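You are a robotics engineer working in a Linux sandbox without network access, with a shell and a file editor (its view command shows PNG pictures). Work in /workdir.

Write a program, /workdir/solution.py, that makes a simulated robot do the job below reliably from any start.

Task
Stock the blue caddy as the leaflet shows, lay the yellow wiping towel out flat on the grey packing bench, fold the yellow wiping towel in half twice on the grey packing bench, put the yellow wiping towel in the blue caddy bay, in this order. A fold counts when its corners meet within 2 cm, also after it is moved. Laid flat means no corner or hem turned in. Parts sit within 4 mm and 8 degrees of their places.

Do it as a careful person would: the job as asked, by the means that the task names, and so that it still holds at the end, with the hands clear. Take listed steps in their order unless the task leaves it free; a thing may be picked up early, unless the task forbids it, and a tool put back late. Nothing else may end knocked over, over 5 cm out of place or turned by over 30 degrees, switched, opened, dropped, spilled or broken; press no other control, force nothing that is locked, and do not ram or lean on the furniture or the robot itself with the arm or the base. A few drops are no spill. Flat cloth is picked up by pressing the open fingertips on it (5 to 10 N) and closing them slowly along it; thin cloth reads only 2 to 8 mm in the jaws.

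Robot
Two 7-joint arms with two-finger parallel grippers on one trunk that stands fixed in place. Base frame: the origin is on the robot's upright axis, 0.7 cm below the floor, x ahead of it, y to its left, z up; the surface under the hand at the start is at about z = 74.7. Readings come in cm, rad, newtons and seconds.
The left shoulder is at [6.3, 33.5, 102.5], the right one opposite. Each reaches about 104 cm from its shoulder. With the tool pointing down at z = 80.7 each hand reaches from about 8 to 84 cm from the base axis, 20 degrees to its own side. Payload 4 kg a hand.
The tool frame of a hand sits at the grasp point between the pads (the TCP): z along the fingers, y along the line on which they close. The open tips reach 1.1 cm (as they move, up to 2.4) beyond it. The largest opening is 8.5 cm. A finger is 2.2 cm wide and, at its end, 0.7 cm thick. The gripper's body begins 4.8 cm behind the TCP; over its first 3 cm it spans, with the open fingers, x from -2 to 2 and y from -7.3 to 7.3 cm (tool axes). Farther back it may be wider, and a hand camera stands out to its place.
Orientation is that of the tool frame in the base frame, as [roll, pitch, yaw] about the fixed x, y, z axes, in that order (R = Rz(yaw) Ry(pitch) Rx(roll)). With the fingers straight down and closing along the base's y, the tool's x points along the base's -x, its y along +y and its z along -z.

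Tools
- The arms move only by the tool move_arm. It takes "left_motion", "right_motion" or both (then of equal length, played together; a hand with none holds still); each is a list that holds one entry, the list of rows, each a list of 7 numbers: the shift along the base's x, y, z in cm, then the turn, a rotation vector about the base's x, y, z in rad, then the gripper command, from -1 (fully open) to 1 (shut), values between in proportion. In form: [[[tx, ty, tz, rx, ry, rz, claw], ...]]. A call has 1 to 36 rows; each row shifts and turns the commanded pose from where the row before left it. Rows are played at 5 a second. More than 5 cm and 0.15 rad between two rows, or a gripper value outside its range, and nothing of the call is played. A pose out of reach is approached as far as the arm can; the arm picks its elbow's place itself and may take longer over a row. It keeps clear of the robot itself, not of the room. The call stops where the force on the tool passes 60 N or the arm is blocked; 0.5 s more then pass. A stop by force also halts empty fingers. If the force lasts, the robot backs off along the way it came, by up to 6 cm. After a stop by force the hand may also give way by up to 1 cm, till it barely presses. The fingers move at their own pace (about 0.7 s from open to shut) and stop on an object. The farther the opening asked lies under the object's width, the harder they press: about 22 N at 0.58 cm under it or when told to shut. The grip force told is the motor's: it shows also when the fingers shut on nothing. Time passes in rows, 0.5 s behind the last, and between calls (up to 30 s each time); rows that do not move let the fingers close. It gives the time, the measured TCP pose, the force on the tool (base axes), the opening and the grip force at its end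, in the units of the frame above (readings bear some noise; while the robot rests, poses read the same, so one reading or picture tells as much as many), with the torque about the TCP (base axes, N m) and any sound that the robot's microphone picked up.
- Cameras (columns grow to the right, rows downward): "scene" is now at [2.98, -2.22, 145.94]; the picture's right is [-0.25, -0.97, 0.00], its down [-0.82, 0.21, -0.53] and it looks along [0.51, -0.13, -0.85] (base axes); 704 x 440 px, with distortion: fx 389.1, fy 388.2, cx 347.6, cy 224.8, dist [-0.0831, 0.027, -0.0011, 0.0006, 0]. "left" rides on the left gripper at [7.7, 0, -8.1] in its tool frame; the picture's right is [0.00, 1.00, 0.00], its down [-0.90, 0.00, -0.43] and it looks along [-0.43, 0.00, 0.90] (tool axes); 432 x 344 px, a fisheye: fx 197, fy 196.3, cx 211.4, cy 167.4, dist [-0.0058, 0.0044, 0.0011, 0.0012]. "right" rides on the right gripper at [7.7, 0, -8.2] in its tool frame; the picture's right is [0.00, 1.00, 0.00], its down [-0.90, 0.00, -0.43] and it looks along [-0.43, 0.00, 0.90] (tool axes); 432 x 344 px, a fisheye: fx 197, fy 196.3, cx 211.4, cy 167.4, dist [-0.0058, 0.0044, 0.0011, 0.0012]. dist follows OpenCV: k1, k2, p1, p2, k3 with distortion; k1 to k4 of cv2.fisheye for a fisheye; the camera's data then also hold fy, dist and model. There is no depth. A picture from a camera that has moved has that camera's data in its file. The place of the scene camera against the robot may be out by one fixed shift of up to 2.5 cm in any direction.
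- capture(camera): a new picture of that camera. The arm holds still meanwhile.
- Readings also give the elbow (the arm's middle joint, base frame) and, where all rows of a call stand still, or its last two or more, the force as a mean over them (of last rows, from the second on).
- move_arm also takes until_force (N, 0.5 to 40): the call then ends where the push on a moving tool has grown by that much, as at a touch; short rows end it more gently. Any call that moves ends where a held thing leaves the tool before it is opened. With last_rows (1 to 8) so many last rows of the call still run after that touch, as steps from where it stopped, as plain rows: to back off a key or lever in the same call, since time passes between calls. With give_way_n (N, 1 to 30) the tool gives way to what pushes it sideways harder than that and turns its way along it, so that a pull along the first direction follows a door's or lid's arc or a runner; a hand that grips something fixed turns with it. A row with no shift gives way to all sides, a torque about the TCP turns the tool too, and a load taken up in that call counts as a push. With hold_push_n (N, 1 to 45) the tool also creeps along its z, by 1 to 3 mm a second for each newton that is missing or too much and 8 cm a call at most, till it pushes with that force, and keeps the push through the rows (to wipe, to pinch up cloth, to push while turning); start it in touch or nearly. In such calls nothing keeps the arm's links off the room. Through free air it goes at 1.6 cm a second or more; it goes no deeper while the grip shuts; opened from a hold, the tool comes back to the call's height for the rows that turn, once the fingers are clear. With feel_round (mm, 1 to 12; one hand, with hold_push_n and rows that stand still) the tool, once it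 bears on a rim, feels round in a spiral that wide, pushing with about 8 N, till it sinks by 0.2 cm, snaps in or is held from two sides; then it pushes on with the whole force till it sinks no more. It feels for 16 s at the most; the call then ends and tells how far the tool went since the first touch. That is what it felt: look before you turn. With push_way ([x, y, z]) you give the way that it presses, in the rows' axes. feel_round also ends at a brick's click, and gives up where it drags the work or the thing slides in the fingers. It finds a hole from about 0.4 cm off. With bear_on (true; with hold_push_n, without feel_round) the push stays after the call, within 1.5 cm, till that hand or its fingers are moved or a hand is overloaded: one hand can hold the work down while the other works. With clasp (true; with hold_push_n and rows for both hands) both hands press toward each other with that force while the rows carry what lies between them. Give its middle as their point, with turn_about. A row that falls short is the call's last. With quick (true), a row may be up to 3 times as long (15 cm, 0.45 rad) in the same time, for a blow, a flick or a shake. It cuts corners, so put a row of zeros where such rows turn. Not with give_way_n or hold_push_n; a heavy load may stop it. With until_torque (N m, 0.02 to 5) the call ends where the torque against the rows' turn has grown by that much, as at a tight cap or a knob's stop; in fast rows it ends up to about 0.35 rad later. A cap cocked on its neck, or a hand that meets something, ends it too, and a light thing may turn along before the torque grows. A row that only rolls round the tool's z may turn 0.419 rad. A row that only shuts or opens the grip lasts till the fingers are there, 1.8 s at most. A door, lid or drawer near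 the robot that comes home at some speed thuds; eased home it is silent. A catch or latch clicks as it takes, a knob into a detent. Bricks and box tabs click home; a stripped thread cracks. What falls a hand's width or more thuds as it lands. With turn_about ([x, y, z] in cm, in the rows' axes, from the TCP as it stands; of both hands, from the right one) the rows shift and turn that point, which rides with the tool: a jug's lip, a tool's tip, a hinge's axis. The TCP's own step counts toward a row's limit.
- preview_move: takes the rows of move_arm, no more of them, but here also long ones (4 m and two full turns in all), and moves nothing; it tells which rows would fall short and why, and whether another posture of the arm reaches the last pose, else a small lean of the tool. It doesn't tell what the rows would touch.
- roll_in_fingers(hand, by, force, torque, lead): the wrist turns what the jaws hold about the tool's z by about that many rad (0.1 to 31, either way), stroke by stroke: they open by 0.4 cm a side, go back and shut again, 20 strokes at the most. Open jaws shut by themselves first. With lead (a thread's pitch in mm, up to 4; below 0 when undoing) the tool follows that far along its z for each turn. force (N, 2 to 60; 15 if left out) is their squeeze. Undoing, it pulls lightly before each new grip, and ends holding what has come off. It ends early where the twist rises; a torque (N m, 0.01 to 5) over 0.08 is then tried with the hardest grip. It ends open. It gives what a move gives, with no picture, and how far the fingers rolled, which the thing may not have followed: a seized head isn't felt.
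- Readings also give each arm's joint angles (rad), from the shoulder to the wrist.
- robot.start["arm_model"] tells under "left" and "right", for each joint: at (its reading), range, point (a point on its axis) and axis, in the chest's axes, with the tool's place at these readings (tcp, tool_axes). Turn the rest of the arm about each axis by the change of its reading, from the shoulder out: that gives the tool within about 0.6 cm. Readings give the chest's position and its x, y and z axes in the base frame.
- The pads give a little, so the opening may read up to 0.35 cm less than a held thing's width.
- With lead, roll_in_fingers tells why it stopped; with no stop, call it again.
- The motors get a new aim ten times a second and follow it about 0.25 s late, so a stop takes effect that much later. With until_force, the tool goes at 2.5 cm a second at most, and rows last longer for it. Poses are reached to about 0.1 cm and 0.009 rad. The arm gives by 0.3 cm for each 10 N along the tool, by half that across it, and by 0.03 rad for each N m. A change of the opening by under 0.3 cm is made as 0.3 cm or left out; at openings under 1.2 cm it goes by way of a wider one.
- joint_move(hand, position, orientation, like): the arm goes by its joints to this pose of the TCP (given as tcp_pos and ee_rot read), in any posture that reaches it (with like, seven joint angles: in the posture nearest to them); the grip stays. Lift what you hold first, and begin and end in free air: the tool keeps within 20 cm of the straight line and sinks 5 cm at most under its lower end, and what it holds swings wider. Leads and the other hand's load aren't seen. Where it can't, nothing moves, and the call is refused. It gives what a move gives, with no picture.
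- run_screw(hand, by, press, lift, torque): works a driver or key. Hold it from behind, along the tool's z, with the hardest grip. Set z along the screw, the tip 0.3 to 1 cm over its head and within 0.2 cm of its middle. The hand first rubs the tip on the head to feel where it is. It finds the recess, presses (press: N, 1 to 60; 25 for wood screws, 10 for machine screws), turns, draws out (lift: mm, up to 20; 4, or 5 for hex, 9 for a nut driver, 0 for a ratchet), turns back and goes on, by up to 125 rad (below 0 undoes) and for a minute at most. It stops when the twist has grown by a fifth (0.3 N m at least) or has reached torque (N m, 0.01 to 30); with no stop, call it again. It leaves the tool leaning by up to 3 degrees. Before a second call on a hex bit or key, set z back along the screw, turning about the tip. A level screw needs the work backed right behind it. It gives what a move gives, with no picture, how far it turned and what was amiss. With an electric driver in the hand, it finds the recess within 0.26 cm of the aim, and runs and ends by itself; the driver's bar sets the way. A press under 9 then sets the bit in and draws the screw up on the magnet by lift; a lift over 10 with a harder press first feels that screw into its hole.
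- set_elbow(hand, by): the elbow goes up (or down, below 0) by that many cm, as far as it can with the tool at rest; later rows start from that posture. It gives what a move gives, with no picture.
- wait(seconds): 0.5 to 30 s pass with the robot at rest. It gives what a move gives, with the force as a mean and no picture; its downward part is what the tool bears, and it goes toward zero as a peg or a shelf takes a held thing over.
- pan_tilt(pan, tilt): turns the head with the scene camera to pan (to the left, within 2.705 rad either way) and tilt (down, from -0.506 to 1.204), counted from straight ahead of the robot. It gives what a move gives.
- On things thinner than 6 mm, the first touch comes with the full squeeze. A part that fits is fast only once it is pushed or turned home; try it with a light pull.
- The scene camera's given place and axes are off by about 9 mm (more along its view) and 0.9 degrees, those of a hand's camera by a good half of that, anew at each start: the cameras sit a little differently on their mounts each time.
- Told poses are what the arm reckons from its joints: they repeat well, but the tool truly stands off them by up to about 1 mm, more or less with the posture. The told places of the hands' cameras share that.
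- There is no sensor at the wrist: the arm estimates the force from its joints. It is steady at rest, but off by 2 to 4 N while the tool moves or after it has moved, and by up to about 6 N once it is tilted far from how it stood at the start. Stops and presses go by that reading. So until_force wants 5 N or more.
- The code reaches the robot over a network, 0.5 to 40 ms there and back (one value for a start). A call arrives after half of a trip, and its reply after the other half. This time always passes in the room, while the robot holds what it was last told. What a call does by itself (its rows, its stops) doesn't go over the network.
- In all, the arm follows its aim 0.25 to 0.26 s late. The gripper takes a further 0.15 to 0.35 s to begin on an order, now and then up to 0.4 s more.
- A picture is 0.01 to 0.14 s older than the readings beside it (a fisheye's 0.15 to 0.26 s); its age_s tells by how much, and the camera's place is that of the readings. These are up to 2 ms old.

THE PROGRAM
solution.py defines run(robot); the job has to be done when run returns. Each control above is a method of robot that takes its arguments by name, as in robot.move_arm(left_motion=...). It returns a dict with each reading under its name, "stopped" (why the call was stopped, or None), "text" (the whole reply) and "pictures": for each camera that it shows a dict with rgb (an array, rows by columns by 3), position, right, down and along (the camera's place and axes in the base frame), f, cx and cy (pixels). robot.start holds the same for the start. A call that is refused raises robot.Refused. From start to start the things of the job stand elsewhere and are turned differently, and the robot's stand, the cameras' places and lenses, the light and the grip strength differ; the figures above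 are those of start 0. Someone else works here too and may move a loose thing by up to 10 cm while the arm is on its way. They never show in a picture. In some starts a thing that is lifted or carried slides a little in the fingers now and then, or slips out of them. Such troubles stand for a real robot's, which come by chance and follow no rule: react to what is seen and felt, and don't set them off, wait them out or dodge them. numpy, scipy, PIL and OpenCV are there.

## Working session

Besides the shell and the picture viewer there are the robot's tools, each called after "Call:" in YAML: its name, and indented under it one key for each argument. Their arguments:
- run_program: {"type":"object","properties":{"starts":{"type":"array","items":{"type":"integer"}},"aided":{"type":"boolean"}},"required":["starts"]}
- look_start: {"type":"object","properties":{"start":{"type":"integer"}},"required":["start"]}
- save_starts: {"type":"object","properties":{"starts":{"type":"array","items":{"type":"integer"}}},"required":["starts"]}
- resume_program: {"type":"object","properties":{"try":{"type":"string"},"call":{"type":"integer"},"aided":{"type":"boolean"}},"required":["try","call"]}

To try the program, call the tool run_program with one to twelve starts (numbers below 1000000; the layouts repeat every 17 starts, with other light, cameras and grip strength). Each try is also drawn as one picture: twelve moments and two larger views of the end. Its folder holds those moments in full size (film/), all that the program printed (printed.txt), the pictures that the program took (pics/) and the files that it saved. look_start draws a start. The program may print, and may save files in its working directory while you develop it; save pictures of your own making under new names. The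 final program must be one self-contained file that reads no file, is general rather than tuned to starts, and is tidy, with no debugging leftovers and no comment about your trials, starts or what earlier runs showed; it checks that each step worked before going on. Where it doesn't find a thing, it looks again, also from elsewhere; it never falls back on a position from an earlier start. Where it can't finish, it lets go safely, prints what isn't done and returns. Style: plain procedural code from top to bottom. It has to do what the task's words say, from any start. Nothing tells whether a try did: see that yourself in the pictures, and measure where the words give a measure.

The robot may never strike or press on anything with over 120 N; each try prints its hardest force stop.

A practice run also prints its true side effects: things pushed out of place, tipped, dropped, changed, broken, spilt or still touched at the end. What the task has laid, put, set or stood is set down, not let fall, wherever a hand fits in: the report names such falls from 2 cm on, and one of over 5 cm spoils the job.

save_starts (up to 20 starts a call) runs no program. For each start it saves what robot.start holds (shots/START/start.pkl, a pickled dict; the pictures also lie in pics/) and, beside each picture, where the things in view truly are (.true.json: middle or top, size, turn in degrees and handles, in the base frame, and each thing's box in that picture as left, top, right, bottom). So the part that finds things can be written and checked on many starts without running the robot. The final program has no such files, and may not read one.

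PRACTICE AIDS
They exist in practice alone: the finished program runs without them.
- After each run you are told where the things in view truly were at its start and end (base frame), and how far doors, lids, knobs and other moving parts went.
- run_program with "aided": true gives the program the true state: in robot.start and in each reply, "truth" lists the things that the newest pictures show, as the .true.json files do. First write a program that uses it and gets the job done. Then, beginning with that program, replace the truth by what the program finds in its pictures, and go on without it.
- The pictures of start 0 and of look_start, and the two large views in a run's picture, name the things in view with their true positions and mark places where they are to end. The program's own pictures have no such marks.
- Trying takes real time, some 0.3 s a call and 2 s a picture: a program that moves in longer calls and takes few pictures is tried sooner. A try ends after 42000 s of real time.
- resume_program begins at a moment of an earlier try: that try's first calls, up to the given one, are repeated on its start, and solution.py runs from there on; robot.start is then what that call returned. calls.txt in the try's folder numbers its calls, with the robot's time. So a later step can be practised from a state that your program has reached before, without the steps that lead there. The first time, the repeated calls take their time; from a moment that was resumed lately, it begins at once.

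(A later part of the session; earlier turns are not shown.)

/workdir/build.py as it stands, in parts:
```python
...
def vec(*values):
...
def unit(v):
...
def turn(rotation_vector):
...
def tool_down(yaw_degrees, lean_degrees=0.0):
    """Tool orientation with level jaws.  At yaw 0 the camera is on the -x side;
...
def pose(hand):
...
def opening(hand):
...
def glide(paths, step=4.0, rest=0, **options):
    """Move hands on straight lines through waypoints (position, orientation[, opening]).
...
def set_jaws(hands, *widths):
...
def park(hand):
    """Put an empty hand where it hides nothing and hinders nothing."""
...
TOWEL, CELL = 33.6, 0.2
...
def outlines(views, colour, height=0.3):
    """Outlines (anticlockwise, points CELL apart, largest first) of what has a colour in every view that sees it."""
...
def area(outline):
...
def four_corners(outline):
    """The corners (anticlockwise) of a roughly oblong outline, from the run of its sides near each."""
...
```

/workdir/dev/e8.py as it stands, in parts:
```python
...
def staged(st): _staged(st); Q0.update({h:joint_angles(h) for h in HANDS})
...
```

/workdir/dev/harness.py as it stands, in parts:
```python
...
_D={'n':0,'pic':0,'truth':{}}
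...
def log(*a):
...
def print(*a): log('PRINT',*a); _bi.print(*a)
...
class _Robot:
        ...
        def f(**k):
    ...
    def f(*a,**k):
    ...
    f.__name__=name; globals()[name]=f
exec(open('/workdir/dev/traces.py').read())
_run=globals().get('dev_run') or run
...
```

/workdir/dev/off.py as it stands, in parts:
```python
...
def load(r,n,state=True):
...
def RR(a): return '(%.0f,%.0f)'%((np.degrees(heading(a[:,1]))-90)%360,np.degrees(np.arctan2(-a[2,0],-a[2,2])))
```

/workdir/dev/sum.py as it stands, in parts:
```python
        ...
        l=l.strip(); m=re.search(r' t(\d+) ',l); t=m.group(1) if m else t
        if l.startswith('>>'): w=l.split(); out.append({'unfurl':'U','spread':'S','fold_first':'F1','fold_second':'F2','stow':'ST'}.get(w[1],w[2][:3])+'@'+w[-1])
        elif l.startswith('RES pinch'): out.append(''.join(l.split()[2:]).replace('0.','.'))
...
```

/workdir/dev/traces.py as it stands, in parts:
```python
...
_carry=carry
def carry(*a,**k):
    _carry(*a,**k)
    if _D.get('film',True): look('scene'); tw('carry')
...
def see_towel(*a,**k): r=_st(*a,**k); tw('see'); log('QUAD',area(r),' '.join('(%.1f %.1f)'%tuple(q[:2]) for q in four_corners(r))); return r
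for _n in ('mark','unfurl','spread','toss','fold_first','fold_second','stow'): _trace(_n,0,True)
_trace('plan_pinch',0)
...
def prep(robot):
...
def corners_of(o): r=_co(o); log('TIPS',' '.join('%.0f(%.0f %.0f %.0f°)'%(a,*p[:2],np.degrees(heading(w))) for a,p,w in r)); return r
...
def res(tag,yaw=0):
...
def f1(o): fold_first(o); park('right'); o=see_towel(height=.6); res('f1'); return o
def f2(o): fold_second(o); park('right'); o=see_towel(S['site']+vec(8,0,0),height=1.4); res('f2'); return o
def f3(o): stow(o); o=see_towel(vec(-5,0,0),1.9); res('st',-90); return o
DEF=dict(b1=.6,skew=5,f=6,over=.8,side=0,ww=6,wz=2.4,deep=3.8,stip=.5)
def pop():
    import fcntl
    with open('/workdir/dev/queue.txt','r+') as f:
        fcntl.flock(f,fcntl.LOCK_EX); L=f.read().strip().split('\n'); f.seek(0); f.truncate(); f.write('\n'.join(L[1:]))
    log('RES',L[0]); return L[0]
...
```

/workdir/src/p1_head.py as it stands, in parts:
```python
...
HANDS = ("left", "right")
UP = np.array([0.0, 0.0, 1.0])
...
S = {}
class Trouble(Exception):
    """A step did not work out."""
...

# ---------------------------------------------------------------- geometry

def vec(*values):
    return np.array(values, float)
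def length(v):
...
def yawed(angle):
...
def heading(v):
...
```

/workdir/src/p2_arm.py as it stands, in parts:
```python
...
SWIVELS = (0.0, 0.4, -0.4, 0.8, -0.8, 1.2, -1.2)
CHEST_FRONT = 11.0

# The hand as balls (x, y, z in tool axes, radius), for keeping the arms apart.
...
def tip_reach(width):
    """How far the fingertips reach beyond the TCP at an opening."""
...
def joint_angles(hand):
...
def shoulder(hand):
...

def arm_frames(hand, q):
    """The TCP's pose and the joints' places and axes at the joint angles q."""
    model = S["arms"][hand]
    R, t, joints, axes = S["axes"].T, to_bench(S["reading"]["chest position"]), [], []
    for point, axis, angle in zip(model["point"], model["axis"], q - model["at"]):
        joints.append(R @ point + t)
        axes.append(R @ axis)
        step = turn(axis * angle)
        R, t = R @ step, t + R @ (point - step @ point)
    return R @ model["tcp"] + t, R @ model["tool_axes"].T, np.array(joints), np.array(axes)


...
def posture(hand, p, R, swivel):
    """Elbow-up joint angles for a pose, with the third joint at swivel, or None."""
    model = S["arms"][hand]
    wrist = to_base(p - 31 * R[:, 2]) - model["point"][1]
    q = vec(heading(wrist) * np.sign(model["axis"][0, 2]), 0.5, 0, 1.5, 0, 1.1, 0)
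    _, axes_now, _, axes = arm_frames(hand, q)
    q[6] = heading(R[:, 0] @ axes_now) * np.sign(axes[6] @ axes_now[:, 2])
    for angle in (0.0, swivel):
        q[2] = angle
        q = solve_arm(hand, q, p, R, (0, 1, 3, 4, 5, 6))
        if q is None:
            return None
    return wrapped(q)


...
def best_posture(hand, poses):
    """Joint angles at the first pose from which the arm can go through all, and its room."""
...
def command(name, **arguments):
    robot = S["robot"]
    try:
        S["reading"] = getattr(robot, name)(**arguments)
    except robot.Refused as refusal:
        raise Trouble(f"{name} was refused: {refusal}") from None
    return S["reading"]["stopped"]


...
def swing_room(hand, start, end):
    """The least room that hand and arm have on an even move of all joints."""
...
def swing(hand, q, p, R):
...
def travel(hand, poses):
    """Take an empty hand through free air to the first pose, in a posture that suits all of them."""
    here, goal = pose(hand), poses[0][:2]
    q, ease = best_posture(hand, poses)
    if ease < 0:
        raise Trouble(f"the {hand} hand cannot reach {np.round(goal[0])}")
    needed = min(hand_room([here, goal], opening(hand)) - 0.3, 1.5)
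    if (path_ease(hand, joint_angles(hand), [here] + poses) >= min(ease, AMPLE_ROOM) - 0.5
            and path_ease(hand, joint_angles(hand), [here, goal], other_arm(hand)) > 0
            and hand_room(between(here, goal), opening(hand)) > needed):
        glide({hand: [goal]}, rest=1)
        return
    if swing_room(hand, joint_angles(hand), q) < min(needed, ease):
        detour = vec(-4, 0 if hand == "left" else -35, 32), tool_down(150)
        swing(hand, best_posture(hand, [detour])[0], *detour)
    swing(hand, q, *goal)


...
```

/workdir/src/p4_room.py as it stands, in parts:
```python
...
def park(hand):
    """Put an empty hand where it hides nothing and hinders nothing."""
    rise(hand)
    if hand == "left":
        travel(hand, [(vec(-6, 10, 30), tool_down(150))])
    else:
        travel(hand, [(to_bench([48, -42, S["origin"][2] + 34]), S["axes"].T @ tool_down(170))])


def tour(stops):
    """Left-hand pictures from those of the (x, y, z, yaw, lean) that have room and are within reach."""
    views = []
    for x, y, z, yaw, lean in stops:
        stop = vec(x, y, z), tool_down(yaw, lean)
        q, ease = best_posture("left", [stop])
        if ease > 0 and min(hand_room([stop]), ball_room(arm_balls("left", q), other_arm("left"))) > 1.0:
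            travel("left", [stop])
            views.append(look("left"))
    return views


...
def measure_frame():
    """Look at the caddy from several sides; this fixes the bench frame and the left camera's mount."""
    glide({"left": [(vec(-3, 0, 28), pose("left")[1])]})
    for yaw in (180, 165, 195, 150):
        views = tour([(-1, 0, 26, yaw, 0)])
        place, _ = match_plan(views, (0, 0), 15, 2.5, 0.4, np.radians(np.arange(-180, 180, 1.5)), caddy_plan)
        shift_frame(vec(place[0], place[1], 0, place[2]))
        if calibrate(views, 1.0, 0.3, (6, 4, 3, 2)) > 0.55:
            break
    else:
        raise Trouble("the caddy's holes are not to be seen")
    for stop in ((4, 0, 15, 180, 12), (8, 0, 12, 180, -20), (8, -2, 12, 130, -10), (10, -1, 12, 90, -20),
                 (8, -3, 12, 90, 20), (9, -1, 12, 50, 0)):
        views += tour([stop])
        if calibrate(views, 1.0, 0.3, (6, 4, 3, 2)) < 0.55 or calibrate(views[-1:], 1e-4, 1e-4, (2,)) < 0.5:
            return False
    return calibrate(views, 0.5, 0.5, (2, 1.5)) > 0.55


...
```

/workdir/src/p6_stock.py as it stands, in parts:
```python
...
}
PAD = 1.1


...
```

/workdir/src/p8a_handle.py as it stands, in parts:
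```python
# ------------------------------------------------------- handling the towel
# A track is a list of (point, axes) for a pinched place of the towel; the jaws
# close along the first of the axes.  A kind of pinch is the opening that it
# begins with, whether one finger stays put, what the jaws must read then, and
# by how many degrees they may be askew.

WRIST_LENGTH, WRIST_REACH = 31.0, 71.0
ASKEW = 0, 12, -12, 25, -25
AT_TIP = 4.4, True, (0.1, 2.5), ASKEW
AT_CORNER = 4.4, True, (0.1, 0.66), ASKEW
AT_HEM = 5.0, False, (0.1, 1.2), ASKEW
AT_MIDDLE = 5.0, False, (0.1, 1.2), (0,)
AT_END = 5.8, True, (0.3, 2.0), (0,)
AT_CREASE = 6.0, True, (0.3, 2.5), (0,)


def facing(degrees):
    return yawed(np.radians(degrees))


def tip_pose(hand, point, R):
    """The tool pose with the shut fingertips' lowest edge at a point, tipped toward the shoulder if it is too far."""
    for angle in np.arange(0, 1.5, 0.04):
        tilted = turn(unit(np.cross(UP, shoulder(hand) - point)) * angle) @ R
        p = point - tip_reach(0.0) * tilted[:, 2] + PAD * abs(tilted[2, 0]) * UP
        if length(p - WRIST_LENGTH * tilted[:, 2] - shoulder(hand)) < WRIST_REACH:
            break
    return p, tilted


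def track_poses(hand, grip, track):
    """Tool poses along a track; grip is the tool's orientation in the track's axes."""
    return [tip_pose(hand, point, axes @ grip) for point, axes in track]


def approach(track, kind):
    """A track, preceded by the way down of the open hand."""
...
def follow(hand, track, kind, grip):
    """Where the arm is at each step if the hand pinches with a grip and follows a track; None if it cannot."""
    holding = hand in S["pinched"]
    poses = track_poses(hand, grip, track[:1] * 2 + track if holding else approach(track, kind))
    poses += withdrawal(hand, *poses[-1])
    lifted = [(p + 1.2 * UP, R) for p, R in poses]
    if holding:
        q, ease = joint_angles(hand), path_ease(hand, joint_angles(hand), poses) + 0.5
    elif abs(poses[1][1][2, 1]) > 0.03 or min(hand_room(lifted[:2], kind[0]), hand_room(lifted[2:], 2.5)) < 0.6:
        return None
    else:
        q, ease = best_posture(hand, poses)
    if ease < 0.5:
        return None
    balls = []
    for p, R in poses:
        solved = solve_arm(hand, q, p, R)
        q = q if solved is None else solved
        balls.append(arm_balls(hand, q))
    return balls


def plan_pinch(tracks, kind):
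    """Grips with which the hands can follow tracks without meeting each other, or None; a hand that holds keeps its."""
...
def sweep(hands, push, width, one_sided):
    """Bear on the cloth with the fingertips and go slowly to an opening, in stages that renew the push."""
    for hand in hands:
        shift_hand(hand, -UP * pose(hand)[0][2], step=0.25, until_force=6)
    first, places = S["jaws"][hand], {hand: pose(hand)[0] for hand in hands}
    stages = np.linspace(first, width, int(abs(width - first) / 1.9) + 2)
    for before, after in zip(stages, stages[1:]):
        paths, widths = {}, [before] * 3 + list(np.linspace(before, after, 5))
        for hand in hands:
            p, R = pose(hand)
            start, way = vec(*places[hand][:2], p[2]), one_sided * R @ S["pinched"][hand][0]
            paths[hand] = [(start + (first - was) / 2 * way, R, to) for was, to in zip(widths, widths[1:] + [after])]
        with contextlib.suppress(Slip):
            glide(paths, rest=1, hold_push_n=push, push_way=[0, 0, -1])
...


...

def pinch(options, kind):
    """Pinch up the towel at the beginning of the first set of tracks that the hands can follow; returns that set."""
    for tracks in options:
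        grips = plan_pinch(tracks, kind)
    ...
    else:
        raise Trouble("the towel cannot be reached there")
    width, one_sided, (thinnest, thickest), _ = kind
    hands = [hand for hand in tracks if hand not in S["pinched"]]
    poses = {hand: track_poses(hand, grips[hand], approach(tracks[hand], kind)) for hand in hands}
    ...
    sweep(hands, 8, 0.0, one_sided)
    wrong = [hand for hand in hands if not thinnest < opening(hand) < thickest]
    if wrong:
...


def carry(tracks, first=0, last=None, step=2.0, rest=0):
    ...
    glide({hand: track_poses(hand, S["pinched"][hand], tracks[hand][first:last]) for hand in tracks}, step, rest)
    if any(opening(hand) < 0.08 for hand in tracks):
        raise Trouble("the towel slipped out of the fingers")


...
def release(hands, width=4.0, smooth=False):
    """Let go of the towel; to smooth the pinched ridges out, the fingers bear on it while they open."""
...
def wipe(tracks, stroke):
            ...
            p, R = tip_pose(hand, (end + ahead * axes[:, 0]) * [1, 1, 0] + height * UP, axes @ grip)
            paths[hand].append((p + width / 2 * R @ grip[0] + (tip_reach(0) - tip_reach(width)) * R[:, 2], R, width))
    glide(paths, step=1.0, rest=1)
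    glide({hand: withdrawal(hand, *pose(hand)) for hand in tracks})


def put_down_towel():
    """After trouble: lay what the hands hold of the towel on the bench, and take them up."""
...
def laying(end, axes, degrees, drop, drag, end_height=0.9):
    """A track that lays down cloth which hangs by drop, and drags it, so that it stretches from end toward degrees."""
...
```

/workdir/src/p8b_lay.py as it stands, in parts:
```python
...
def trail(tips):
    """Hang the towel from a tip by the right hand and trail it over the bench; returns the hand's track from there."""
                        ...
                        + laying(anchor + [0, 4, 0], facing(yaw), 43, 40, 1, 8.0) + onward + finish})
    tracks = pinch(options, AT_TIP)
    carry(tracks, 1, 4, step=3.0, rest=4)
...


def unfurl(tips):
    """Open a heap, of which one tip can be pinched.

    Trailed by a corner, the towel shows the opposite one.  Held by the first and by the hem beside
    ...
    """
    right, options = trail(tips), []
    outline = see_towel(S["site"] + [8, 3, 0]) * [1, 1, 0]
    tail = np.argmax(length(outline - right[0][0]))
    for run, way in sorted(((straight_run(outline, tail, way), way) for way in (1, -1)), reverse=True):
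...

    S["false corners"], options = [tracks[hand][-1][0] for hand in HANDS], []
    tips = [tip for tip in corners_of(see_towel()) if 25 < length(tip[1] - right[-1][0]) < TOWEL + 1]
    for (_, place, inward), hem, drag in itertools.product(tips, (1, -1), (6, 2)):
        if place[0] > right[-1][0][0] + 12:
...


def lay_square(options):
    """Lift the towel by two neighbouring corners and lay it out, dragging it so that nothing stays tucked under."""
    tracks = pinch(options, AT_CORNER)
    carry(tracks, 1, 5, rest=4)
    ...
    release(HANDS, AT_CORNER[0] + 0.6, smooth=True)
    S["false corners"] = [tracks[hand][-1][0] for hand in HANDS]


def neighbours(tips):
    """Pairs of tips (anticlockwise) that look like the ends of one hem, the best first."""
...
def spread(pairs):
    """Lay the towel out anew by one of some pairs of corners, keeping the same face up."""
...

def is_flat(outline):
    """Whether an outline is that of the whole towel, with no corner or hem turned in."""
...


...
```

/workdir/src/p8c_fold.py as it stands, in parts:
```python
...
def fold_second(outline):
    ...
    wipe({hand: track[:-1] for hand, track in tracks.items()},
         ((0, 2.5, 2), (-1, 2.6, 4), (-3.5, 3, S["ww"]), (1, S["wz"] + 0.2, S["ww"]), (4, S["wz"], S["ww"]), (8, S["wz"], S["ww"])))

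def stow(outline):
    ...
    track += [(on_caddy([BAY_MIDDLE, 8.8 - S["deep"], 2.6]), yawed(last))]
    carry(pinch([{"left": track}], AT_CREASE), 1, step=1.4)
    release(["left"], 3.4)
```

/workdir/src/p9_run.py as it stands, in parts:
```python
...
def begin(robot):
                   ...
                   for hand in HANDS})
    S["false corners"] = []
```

Call:
resume_program:
  try: "041_start15"
  call: 155
  aided: true

```text
start 15: the program ran to its end; ended at 426 s after 30 calls; force stops 0; side effects: none; picture: runs/053_start15/film.png
truly, at the start (base frame, cm): soda wash bottle middle [89.5, 31.2, 80.1], turned -5.0 degrees; top-up water bottle middle [71.9, 26.2, 81.6], turned -98.0 degrees; terminal grease tub middle [65.0, 34.8, 77.5], turned -98.0 degrees; bulb hydrometer middle [64.0, 27.2, 82.0], turned -98.0 degrees; spare fuse tube middle [46.5, 42.1, 77.7], turned 99.0 degrees; plus post adapter middle [84.5, 33.8, 76.7], turned 145.0 degrees; minus post adapter middle [42.5, 34.7, 76.7], turned 12.0 degrees; terminal brush middle [42.0, 27.8, 78.6], turned -98.0 degrees; yellow wiping towel middle [55.2, -15.7, 76.2], its own corners [[53.0, -19.2, 74.6], [45.3, -13.1, 74.6], [52.9, -6.7, 76.6], [62.5, -28.6, 74.6]], 30% lying open; grey packing bench top [72.5, -29.3, 74.3], turned -98.0 degrees; blue caddy bay top [52.7, 10.9, 74.8], turned -98.0 degrees; supplies stand middle [60.5, 31.5, 75.3], turned -98.0 degrees; blue call-out caddy middle [58.2, 10.2, 76.1], turned -98.0 degrees; blue work t-shirt middle [51.5, -47.9, 78.4], its own corners (two of the hem, then the upper outer ends) [[57.6, -35.1, 74.5], [53.2, -48.2, 74.4], [45.0, -38.4, 74.6], [60.2, -42.1, 74.4]], the middle of its top edge [48.8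, -61.6, 75.2], 13% lying open
truly, at the end (base frame, cm): soda wash bottle middle [89.5, 31.2, 80.1], turned -5.0 degrees; top-up water bottle middle [71.9, 26.2, 81.6], turned -98.0 degrees; terminal grease tub middle [65.0, 34.8, 77.5], turned -98.0 degrees; bulb hydrometer middle [64.0, 27.2, 82.0], turned -98.0 degrees; spare fuse tube middle [46.5, 42.1, 77.7], turned 99.0 degrees; plus post adapter middle [84.5, 33.8, 76.7], turned 145.0 degrees; minus post adapter middle [42.5, 34.7, 76.7], turned 12.0 degrees; terminal brush middle [42.0, 27.8, 78.6], turned -98.0 degrees; yellow wiping towel middle [53.4, -18.4, 75.0], its own corners [[39.1, -7.8, 75.1], [38.5, -9.3, 74.6], [69.2, -13.1, 74.6], [68.8, -12.8, 75.4]], 48% lying open; grey packing bench top [72.5, -29.3, 74.3], turned -98.0 degrees; blue caddy bay top [52.7, 10.9, 74.8], turned -98.0 degrees; blue work t-shirt middle [51.4, -47.8, 78.4], its own corners (two of the hem, then the upper outer ends) [[56.8, -33.7, 74.5], [53.2, -48.2, 74.5], [45.0, -38.3, 74.6], [60.2, -42.1, 74.4]], the middle of its top edge [48.8, -61.6, 75.2], 13% lying open; blue call-out caddy middle [58.1, 10.2, 76.1], turned -98.0 degrees
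```

```bash
cd /workdir; python3 dev/sum.py 048 049
```

```text
(no output)
```

```bash
cd /workdir && python3 dev/sum.py 052 053; rm -f v/a.png; W=250 Z=200 python3 dev/raw.py 052:2,4,5 053:2,3,5
```

```text
15: ('041_start15',155),((3.0,0),(4.4,1.3)) f1 far (-.3 1.4) near (-.5 1.1) l.59 3.00 0 bottom z .37 top z 4.87 .37 l.89 regrip .85 .86 4.40 1.30 bottom z 6.57 top z 9.27 .85 t433
15: ('041_start15',155),((4.4,1.7),(2.4,0)) f1 far (-.3 1.4) near (-.5 1.1) l.48 regrip .41 .74 4.40 1.70 bottom z .37 top z 7.77 .41 l.11 2.40 0 bottom z .37 top z .97 .07 t426
```

View /workdir/v/a.png

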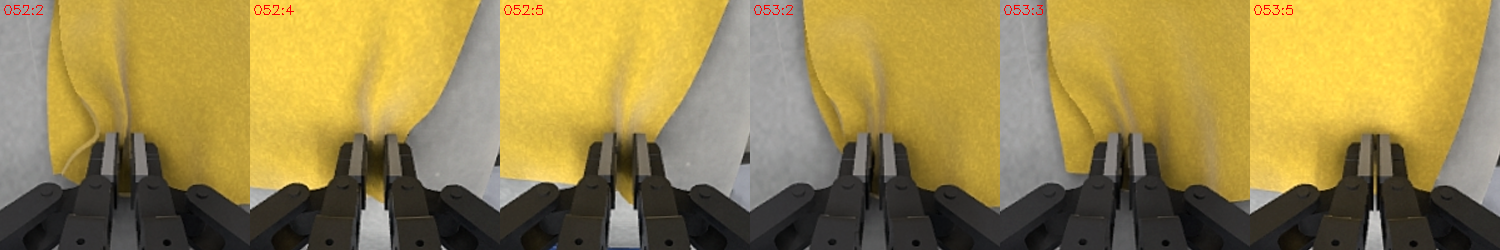

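```bash
cd /workdir && python3 - <<'P'
s=open('src/p1_head.py').read()
s=s.replace('''

# ---------------------------------------------------------------- geometry''','''

class NoWay(Trouble):
    """No way was found to do a step, so it was not begun."""


# ---------------------------------------------------------------- geometry''')
open('src/p1_head.py','w').write(s)

s=open('src/p8a_handle.py').read()
a=s.index('# A track is'); b=s.index('def facing')
s=s[:a]+'''# A track is a list of (point, axes) for a pinched place of the towel; the jaws
# close along the first of the axes.  A kind of pinch is the opening that it
# begins with, whether one finger stays put, whether it is to take the top layer
# alone, and by how many degrees the jaws may be askew.

WRIST_LENGTH, WRIST_REACH = 31.0, 71.0
NO_LAYER, ONE_LAYER = 0.15, 0.72
ASKEW = 0, 12, -12, 25, -25
AT_CORNER = 4.4, True, True, ASKEW
AT_HEM = 5.0, False, False, ASKEW
AT_MIDDLE = 5.0, False, False, (0,)
AT_END = 5.8, True, False, (0,)


'''+s[b:]
s=s.replace('''        raise Trouble("the towel cannot be reached there")
    width, one_sided, (thinnest, thickest), _ = kind
''','''        raise NoWay("the towel cannot be reached there")
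    width, one_sided, top_alone, _ = kind
''')
a=s.index('    wrong = [hand'); b=s.index('def carry(')
s=s[:a]+'''    for hand in hands:
        if top_alone:
            thin_out(hand)
        if opening(hand) < NO_LAYER:
            raise Trouble(f"the {hand} hand did not get the towel")
    return tracks


'''+s[b:]
s=s.replace('''def pinch(options, kind):''','''def thin_out(hand):
    """Grip a pinched ridge higher and higher, till the layers inside it are left out."""
    p, R = pose(hand)
    for height in (1.4, 1.8, 2.15, 2.5):
        if opening(hand) > ONE_LAYER:
            with contextlib.suppress(Slip):
                glide({hand: [(*pose(hand), 2.0)] * 3 + [(p + height * UP, R)] * 2})
            set_jaws([hand], 0.0, 0.0)


def pinch(options, kind):''')
s=s.replace("opening(hand) < 0.08","opening(hand) < NO_LAYER")
open('src/p8a_handle.py','w').write(s)

s=open('src/p8b_lay.py').read()
s=s.replace("pinch(options, AT_TIP)","pinch(options, AT_CORNER)")
s=s.replace('''    S["false corners"], options = [tracks[hand][-1][0] for hand in HANDS], []
    tips = [tip for tip in corners_of(see_towel()) if 25 < length(tip[1] - right[-1][0]) < TOWEL + 1]
''','''    tips, options = [tip for tip in corners_of(see_towel()) if 20 < length(tip[1] - right[-1][0]) < TOWEL + 2], []
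''')
s=s.replace('''    S["false corners"] = [tracks[hand][-1][0] for hand in HANDS]
''','')
a=s.index('def is_flat(')
s=s[:a]+'''def turn_over(outline, first):
    """Pick the towel up wherever a hand can, beginning at a share of its outline, and lay it down afresh."""
    options = []
    for share, hand in itertools.product(first + 0.382 * np.arange(12), HANDS):
        before, edge, after = outline[(int(share * len(outline)) + np.array([-10, 0, 10])) % len(outline)] * [1, 1, 0]
        axes = yawed(heading(after - before))
        options.append({hand: [(edge + 2 * axes[:, 1] + height * UP, axes) for height in (0, 14)]
                        + laying(S["site"] - [13, 0, 0], axes, 10, 28, 0, 3.0)})
    tracks = pinch(options, AT_HEM)
    carry(tracks, 1)
    release(list(tracks))


def is_flat(outline):
    """Whether an outline is that of the whole towel, with no corner or hem turned in."""
    corners = four_corners(outline)
    sides = length(corners - np.roll(corners, 1, 0))
    missing = length(outline[:, None, :2] - corners[:, :2]).min(0)
    return area(outline) > 0.94 * TOWEL ** 2 and np.abs(sides - TOWEL).max() < 1.6 and missing.max() < 1.0


def lay_out():
    """Work on the towel till it lies flat; returns its outline then."""
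    spreads = 0
    for count in range(14):
        park("right")
        outline = see_towel()
        if is_flat(outline):
            return outline
        tips = corners_of(outline)
        try:
            with contextlib.suppress(NoWay):
                if spreads < (4 if area(outline) > 0.8 * TOWEL ** 2 else 1):
                    spreads += 1
                    spread(neighbours(tips))
                    continue
            spreads = 0
            try:
                right = trail(tips)
            except NoWay:
                turn_over(outline, 0.3 * count)
            else:
                unfurl(right)
        except Trouble as trouble:
            print(f"towel: {trouble}; looking again")
            put_down_towel()
    raise Trouble("the towel does not come to lie flat")


'''
s=s.replace('''def unfurl(tips):
    """Open a heap, of which one tip can be pinched.
''','''def unfurl(right):
    """Open the towel that the right hand has trailed, going on along that hand's track.
''').replace('''    right, options = trail(tips), []
    outline = see_towel(S["site"] + [8, 3, 0]) * [1, 1, 0]
''','''    outline, options = see_towel(S["site"] + [8, 3, 0]) * [1, 1, 0], []
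''')
open('src/p8b_lay.py','w').write(s)
s=open('src/p9_run.py').read().replace('''    S["false corners"] = []\n''',''); open('src/p9_run.py','w').write(s)
s=open('dev/traces.py').read().replace("'mark','unfurl','spread','toss'","'mark','trail','spread','turn_over'"); open('dev/traces.py','w').write(s)
s=open('dev/sum.py').read().replace("'unfurl':'U'","'trail':'U','turn_over':'T'"); open('dev/sum.py','w').write(s)
P
cat > dev/e13.py <<'P'
exec(open('dev/off.py').read())
class Done(Exception): pass
def pinch(options,kind):
    for i,tr in enumerate(options):
        g=plan_pinch(tr,kind)
        if g: raise Done('opt %d/%d '%(i,len(options))+' '.join(h[0]+str(np.round(tr[h][0][0][:2]))+RR(g[h]) for h in g))
    raise Done('none of %d'%len(options))
def attempt(f,*a):
    t=time.time()
    try: f(*a)
    except Done as e: return '%s %s %.0fs'%(f.__name__,e,time.time()-t)
for a in sys.argv[2:]:
    r,n=a.split(':'); n=int(n); o=outlines([load(r,n-1),load(r,n)],'towel')[0]; tips=corners_of(o)
    print(a,' '.join('%.0f(%.0f %.0f %.0f°)'%(u,*p[:2],np.degrees(heading(w))) for u,p,w in tips[:4]),'|',*([attempt(spread,neighbours(tips))] if sys.argv[1]=='S' else [attempt(trail,tips),attempt(turn_over,o,0)]))
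P
python3 dev/e13.py U 047_start20:42 047_start27:30; python3 dev/e13.py S 047_start20:23 047_start21:23 047_start24:23 047_start26:23 047_start31:23 047_start28:29 047_start32:35
```

```text
047_start20:42 15(17 -13 -138°) 23(17 -45 111°) 32(-16 -12 -29°) | trail opt 1/18 r[ 15. -18.](270,-16) 10s turn_over opt 3/24 r[ 15. -42.](90,-0) 7s
047_start27:30 9(6 -51 159°) 14(-17 -56 76°) 37(-16 -26 -88°) | trail opt 6/18 r[-13. -52.](90,-0) 59s turn_over opt 2/24 l[-16. -28.](90,-0) 6s
047_start20:23 3(-17 -16 -42°) 9(16 -15 -136°) 12(15 -45 96°) 31(-15 -35 49°) | spread opt 0/4 r[ 10. -16.](102,8) l[-12. -17.](90,-16) 4s
047_start21:23 9(-18 -16 -35°) 10(16 -14 -137°) 13(17 -43 146°) 29(-16 -34 43°) | spread opt 0/6 l[-12. -17.](270,16) r[ 10. -15.](90,-8) 2s
047_start24:23 8(-17 -15 -47°) 11(15 -13 -129°) 23(-17 -34 39°) 34(16 -44 134°) | spread opt 0/4 l[-12. -16.](90,-16) r[ 10. -15.](90,-0) 3s
047_start26:23 10(16 -14 -135°) 11(13 -43 85°) 15(-17 -15 -41°) 26(-16 -34 46°) | spread opt 0/4 l[-11. -16.](90,-8) r[ 10. -15.](90,-0) 1s
047_start31:23 7(15 -14 -133°) 12(-18 -15 -42°) 14(16 -43 149°) 29(-17 -35 37°) | spread opt 0/6 l[-13. -16.](90,-8) r[ 10. -15.](90,-8) 1s
047_start28:29 2(-17 -19 -27°) 3(16 -13 -136°) 6(13 -45 87°) 23(16 -41 173°) | spread opt 0/4 l[-11. -19.](90,-16) r[ 10. -14.](90,-24) 1s
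047_start32:35 5(15 -15 -137°) 7(-18 -17 -38°) 13(18 -42 163°) 35(-16 -35 44°) | spread opt 0/6 l[-12. -17.](90,-8) r[ 10. -16.](90,-8) 1s
```

```bash
cd /workdir && grep -h SITE runs/047*/log.txt | cut -c1-62 | sed -n '1p;8p'; python3 - <<'P'
s=open('src/p8a_handle.py').read()
a=s.index('def tip_pose'); b=s.index('def track_poses')
s=s[:a]+s[b:]
s=s.replace("WRIST_LENGTH, WRIST_REACH = 31.0, 71.0\n","")
s=s.replace('''    poses = track_poses(hand, grip, track[:1] * 2 + track if holding else approach(track, kind))
''','''    if not holding and abs(track_poses(hand, grip, approach(track, kind)[1:2])[0][1][2, 1]) > 0.03:
        return None
    poses = track_poses(hand, grip, track[:1] * 2 + track if holding else approach(track, kind))
''').replace("elif abs(poses[1][1][2, 1]) > 0.03 or min(","elif min(")
s=s.replace('''            paths[hand].append((p + width / 2 * R @ grip[0] + (tip_reach(0) - tip_reach(width)) * R[:, 2], R, width))
''','''            p += width / 2 * R @ grip[0] + (tip_reach(0) - tip_reach(width)) * R[:, 2] + 0.75 * abs(R[2, 1]) * UP
            paths[hand].append((p, R, width))
''')
open('src/p8a_handle.py','w').write(s)
s=open('src/p2_arm.py').read()
s=s.replace("CHEST_FRONT = 11.0\n","CHEST_FRONT, WRIST_LENGTH, WRIST_REACH, PAD = 11.0, 31.0, 71.0, 1.1\n").replace("p - 31 * R[:, 2]","p - WRIST_LENGTH * R[:, 2]")
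s=s.replace('''def arm_frames(''','''def tip_pose(hand, point, R):
    """The tool pose with the shut fingertips' lowest edge at a point, tipped toward the shoulder if it is too far."""
    root = shoulder(hand)
    about = unit(np.cross(UP, root - point))
    for angle in np.arange(0, 1.5, 0.04):
        tilted = turn(about * angle) @ R
        p = point - tip_reach(0.0) * tilted[:, 2] + PAD * abs(tilted[2, 0]) * UP
        if length(p - WRIST_LENGTH * tilted[:, 2] - root) < WRIST_REACH:
            break
    return p, tilted


def arm_frames(''')
s=s.replace('''    if swing_room(hand, joint_angles(hand), q) < min(needed, ease):
        detour = vec(-4, 0 if hand == "left" else -35, 32), tool_down(150)
        swing(hand, best_posture(hand, [detour])[0], *detour)
    swing(hand, q, *goal)
''','''    if swing_room(hand, joint_angles(hand), q) >= min(needed, ease):
        with contextlib.suppress(NoWay):
            swing(hand, q, *goal)
            return
    detour = tip_pose(hand, vec(-4, 0 if hand == "left" else -35, 30), tool_down(150))
    swing(hand, best_posture(hand, [detour])[0], *detour)
    swing(hand, q, *goal)
''').replace('raise Trouble(f"{name} was refused','raise NoWay(f"{name} was refused')
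open('src/p2_arm.py','w').write(s)
s=open('src/p6_stock.py').read().replace("PAD = 1.1\n",""); open('src/p6_stock.py','w').write(s)
s=open('src/p4_room.py').read()
s=s.replace("travel(hand, [(vec(-6, 10, 30), tool_down(150))])","travel(hand, [tip_pose(hand, vec(-6, 10, 27.6), tool_down(150))])")
s=s.replace('''glide({"left": [(vec(-3, 0, 28), pose("left")[1])]})''','''glide({"left": [tip_pose("left", vec(-3, 0, 25.6), pose("left")[1])]})''')
s=s.replace('''        stop = vec(x, y, z), tool_down(yaw, lean)
''','''        R = tool_down(yaw, lean)
        stop = tip_pose("left", vec(x, y, z - PAD * abs(R[2, 0])) + tip_reach(0.0) * R[:, 2], R)
''')
open('src/p4_room.py','w').write(s)
s=open('src/p8c_fold.py').read()
s=s.replace('''((0, 2.5, 2), (-1, 2.6, 4), (-3.5, 3, S["ww"]), (1, S["wz"] + 0.2, S["ww"]), (4, S["wz"], S["ww"]), (8, S["wz"], S["ww"])))''',
'''[(0, 2.5, 2), (-1, 2.6, 4)] + [(ahead, height, 6) for ahead, height in
                                        ((-3.5, 3), (1, S["wz"] + 0.2), (4, S["wz"]), (7, S["wz"]), (7, 4.5), (S["pat"], 4.5), (S["pat"], 1.2), (S["pat"], 1.2))])''').replace("AT_CREASE","AT_END")
open('src/p8c_fold.py','w').write(s)
s=open('dev/traces.py').read()
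s=s.replace("res('f2'); return o","res('f2'); close(o,1); return o").replace("res('st',-90); return o","res('st',-90); close(o,-1); return o")
s=s.replace("DEF=dict(b1=.6,skew=5,f=6,over=.8,side=0,ww=6,wz=2.4,deep=3.8,stip=.5)",'''DEF=dict(b1=.93,skew=11,f=6,over=.9,side=.3,wz=2.5,pat=5,deep=3.4,stip=.85)
def close(o,s):
    c=four_corners(o); x,y,_=c[np.argmax(c@[1,s,0])]
    v=tour([(x-5,y-s*2,9,180+s*30,-10),(x+1,y+s*1,8 if s>0 else 11,180+s*45,0),(x-2,y+s*5,7,180+s*80,0),(x-9,y+s*4,8,180+s*90,0)]); log('CLOSE',*[w['n'] for w in v]); park('left')''')
open('dev/traces.py','w').write(s)
q=['dict(skew=%s,wz=%s,stip=%s)'%((11,15)[i%2],(2.35,2.6)[i//2%2],(.7,.85,1)[i%3]) for i in range(12)]
open('dev/queue.txt','w').write('\n'.join(q))
P
cat > dev/d3.py <<'P'
def dev_run(robot):
    _D['limit']=420; _D['film']=False; _D['real']=3300; q=eval(pop())
    prep(robot); S.update(DEF); S.update(q)
    f3(f2(f1(lay_out())))
P
cat > dev/e9.py <<'P'
exec(open('dev/e13.py').read().split('for a in')[0])
def poly(c):
    p=np.c_[np.array(c+c[:1],float),np.zeros(len(c)+1)]; al=np.r_[0,np.cumsum(length(np.diff(p,axis=0)))]
    return np.transpose([np.interp(np.arange(0,al[-1],CELL),al,k) for k in p.T])
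def rect(a,b,c,d): return poly([(a,c),(b,c),(b,d),(a,d)])
for st in map(int,sys.argv[1:]):
    staged(st); S.update(b1=.93,skew=15,f=6,over=.9,side=.3,wz=2.5,pat=5,deep=3.4,stip=1)
    r=[attempt(fold_first,rect(-17.5,16,-46.5,-13)),attempt(fold_second,rect(-17.7,15.9,-38,-21.5)),attempt(stow,rect(0,16.5,-38,-21.5))]
    print(st,*[x.split()[2].split('/')[0] if 'opt' in x else 'NONE' for x in r],end='; ',flush=True)
P
(timeout 500 python3 dev/e9.py 1 3 5 10 13 14 15 & timeout 500 python3 dev/e9.py 35 42 26 95 46 49 12; wait); ./mk.sh dev/d3.py
```

```text
SITE [ -1.1 -29.5 0. ] (([ 3.91 -60.28 0. ] 12.73) ([ 23.4 -82
SITE [ -1.1 -29.41 0. ] (([ 6.17 -60.12 0. ] 14.02) ([ 24.3 -8
1 0 0 0; 35 0 0 0; 42 0 0 0; 3 0 0 0; 26 0 0 0; 95 0 0 0; 46 0 0 0; 49 0 0 0; 5 1 0 0; 10 2 0 0; 12 1 0 0; 13 0 0 0; 14 0 0 0; 15 0 0 0; 
```

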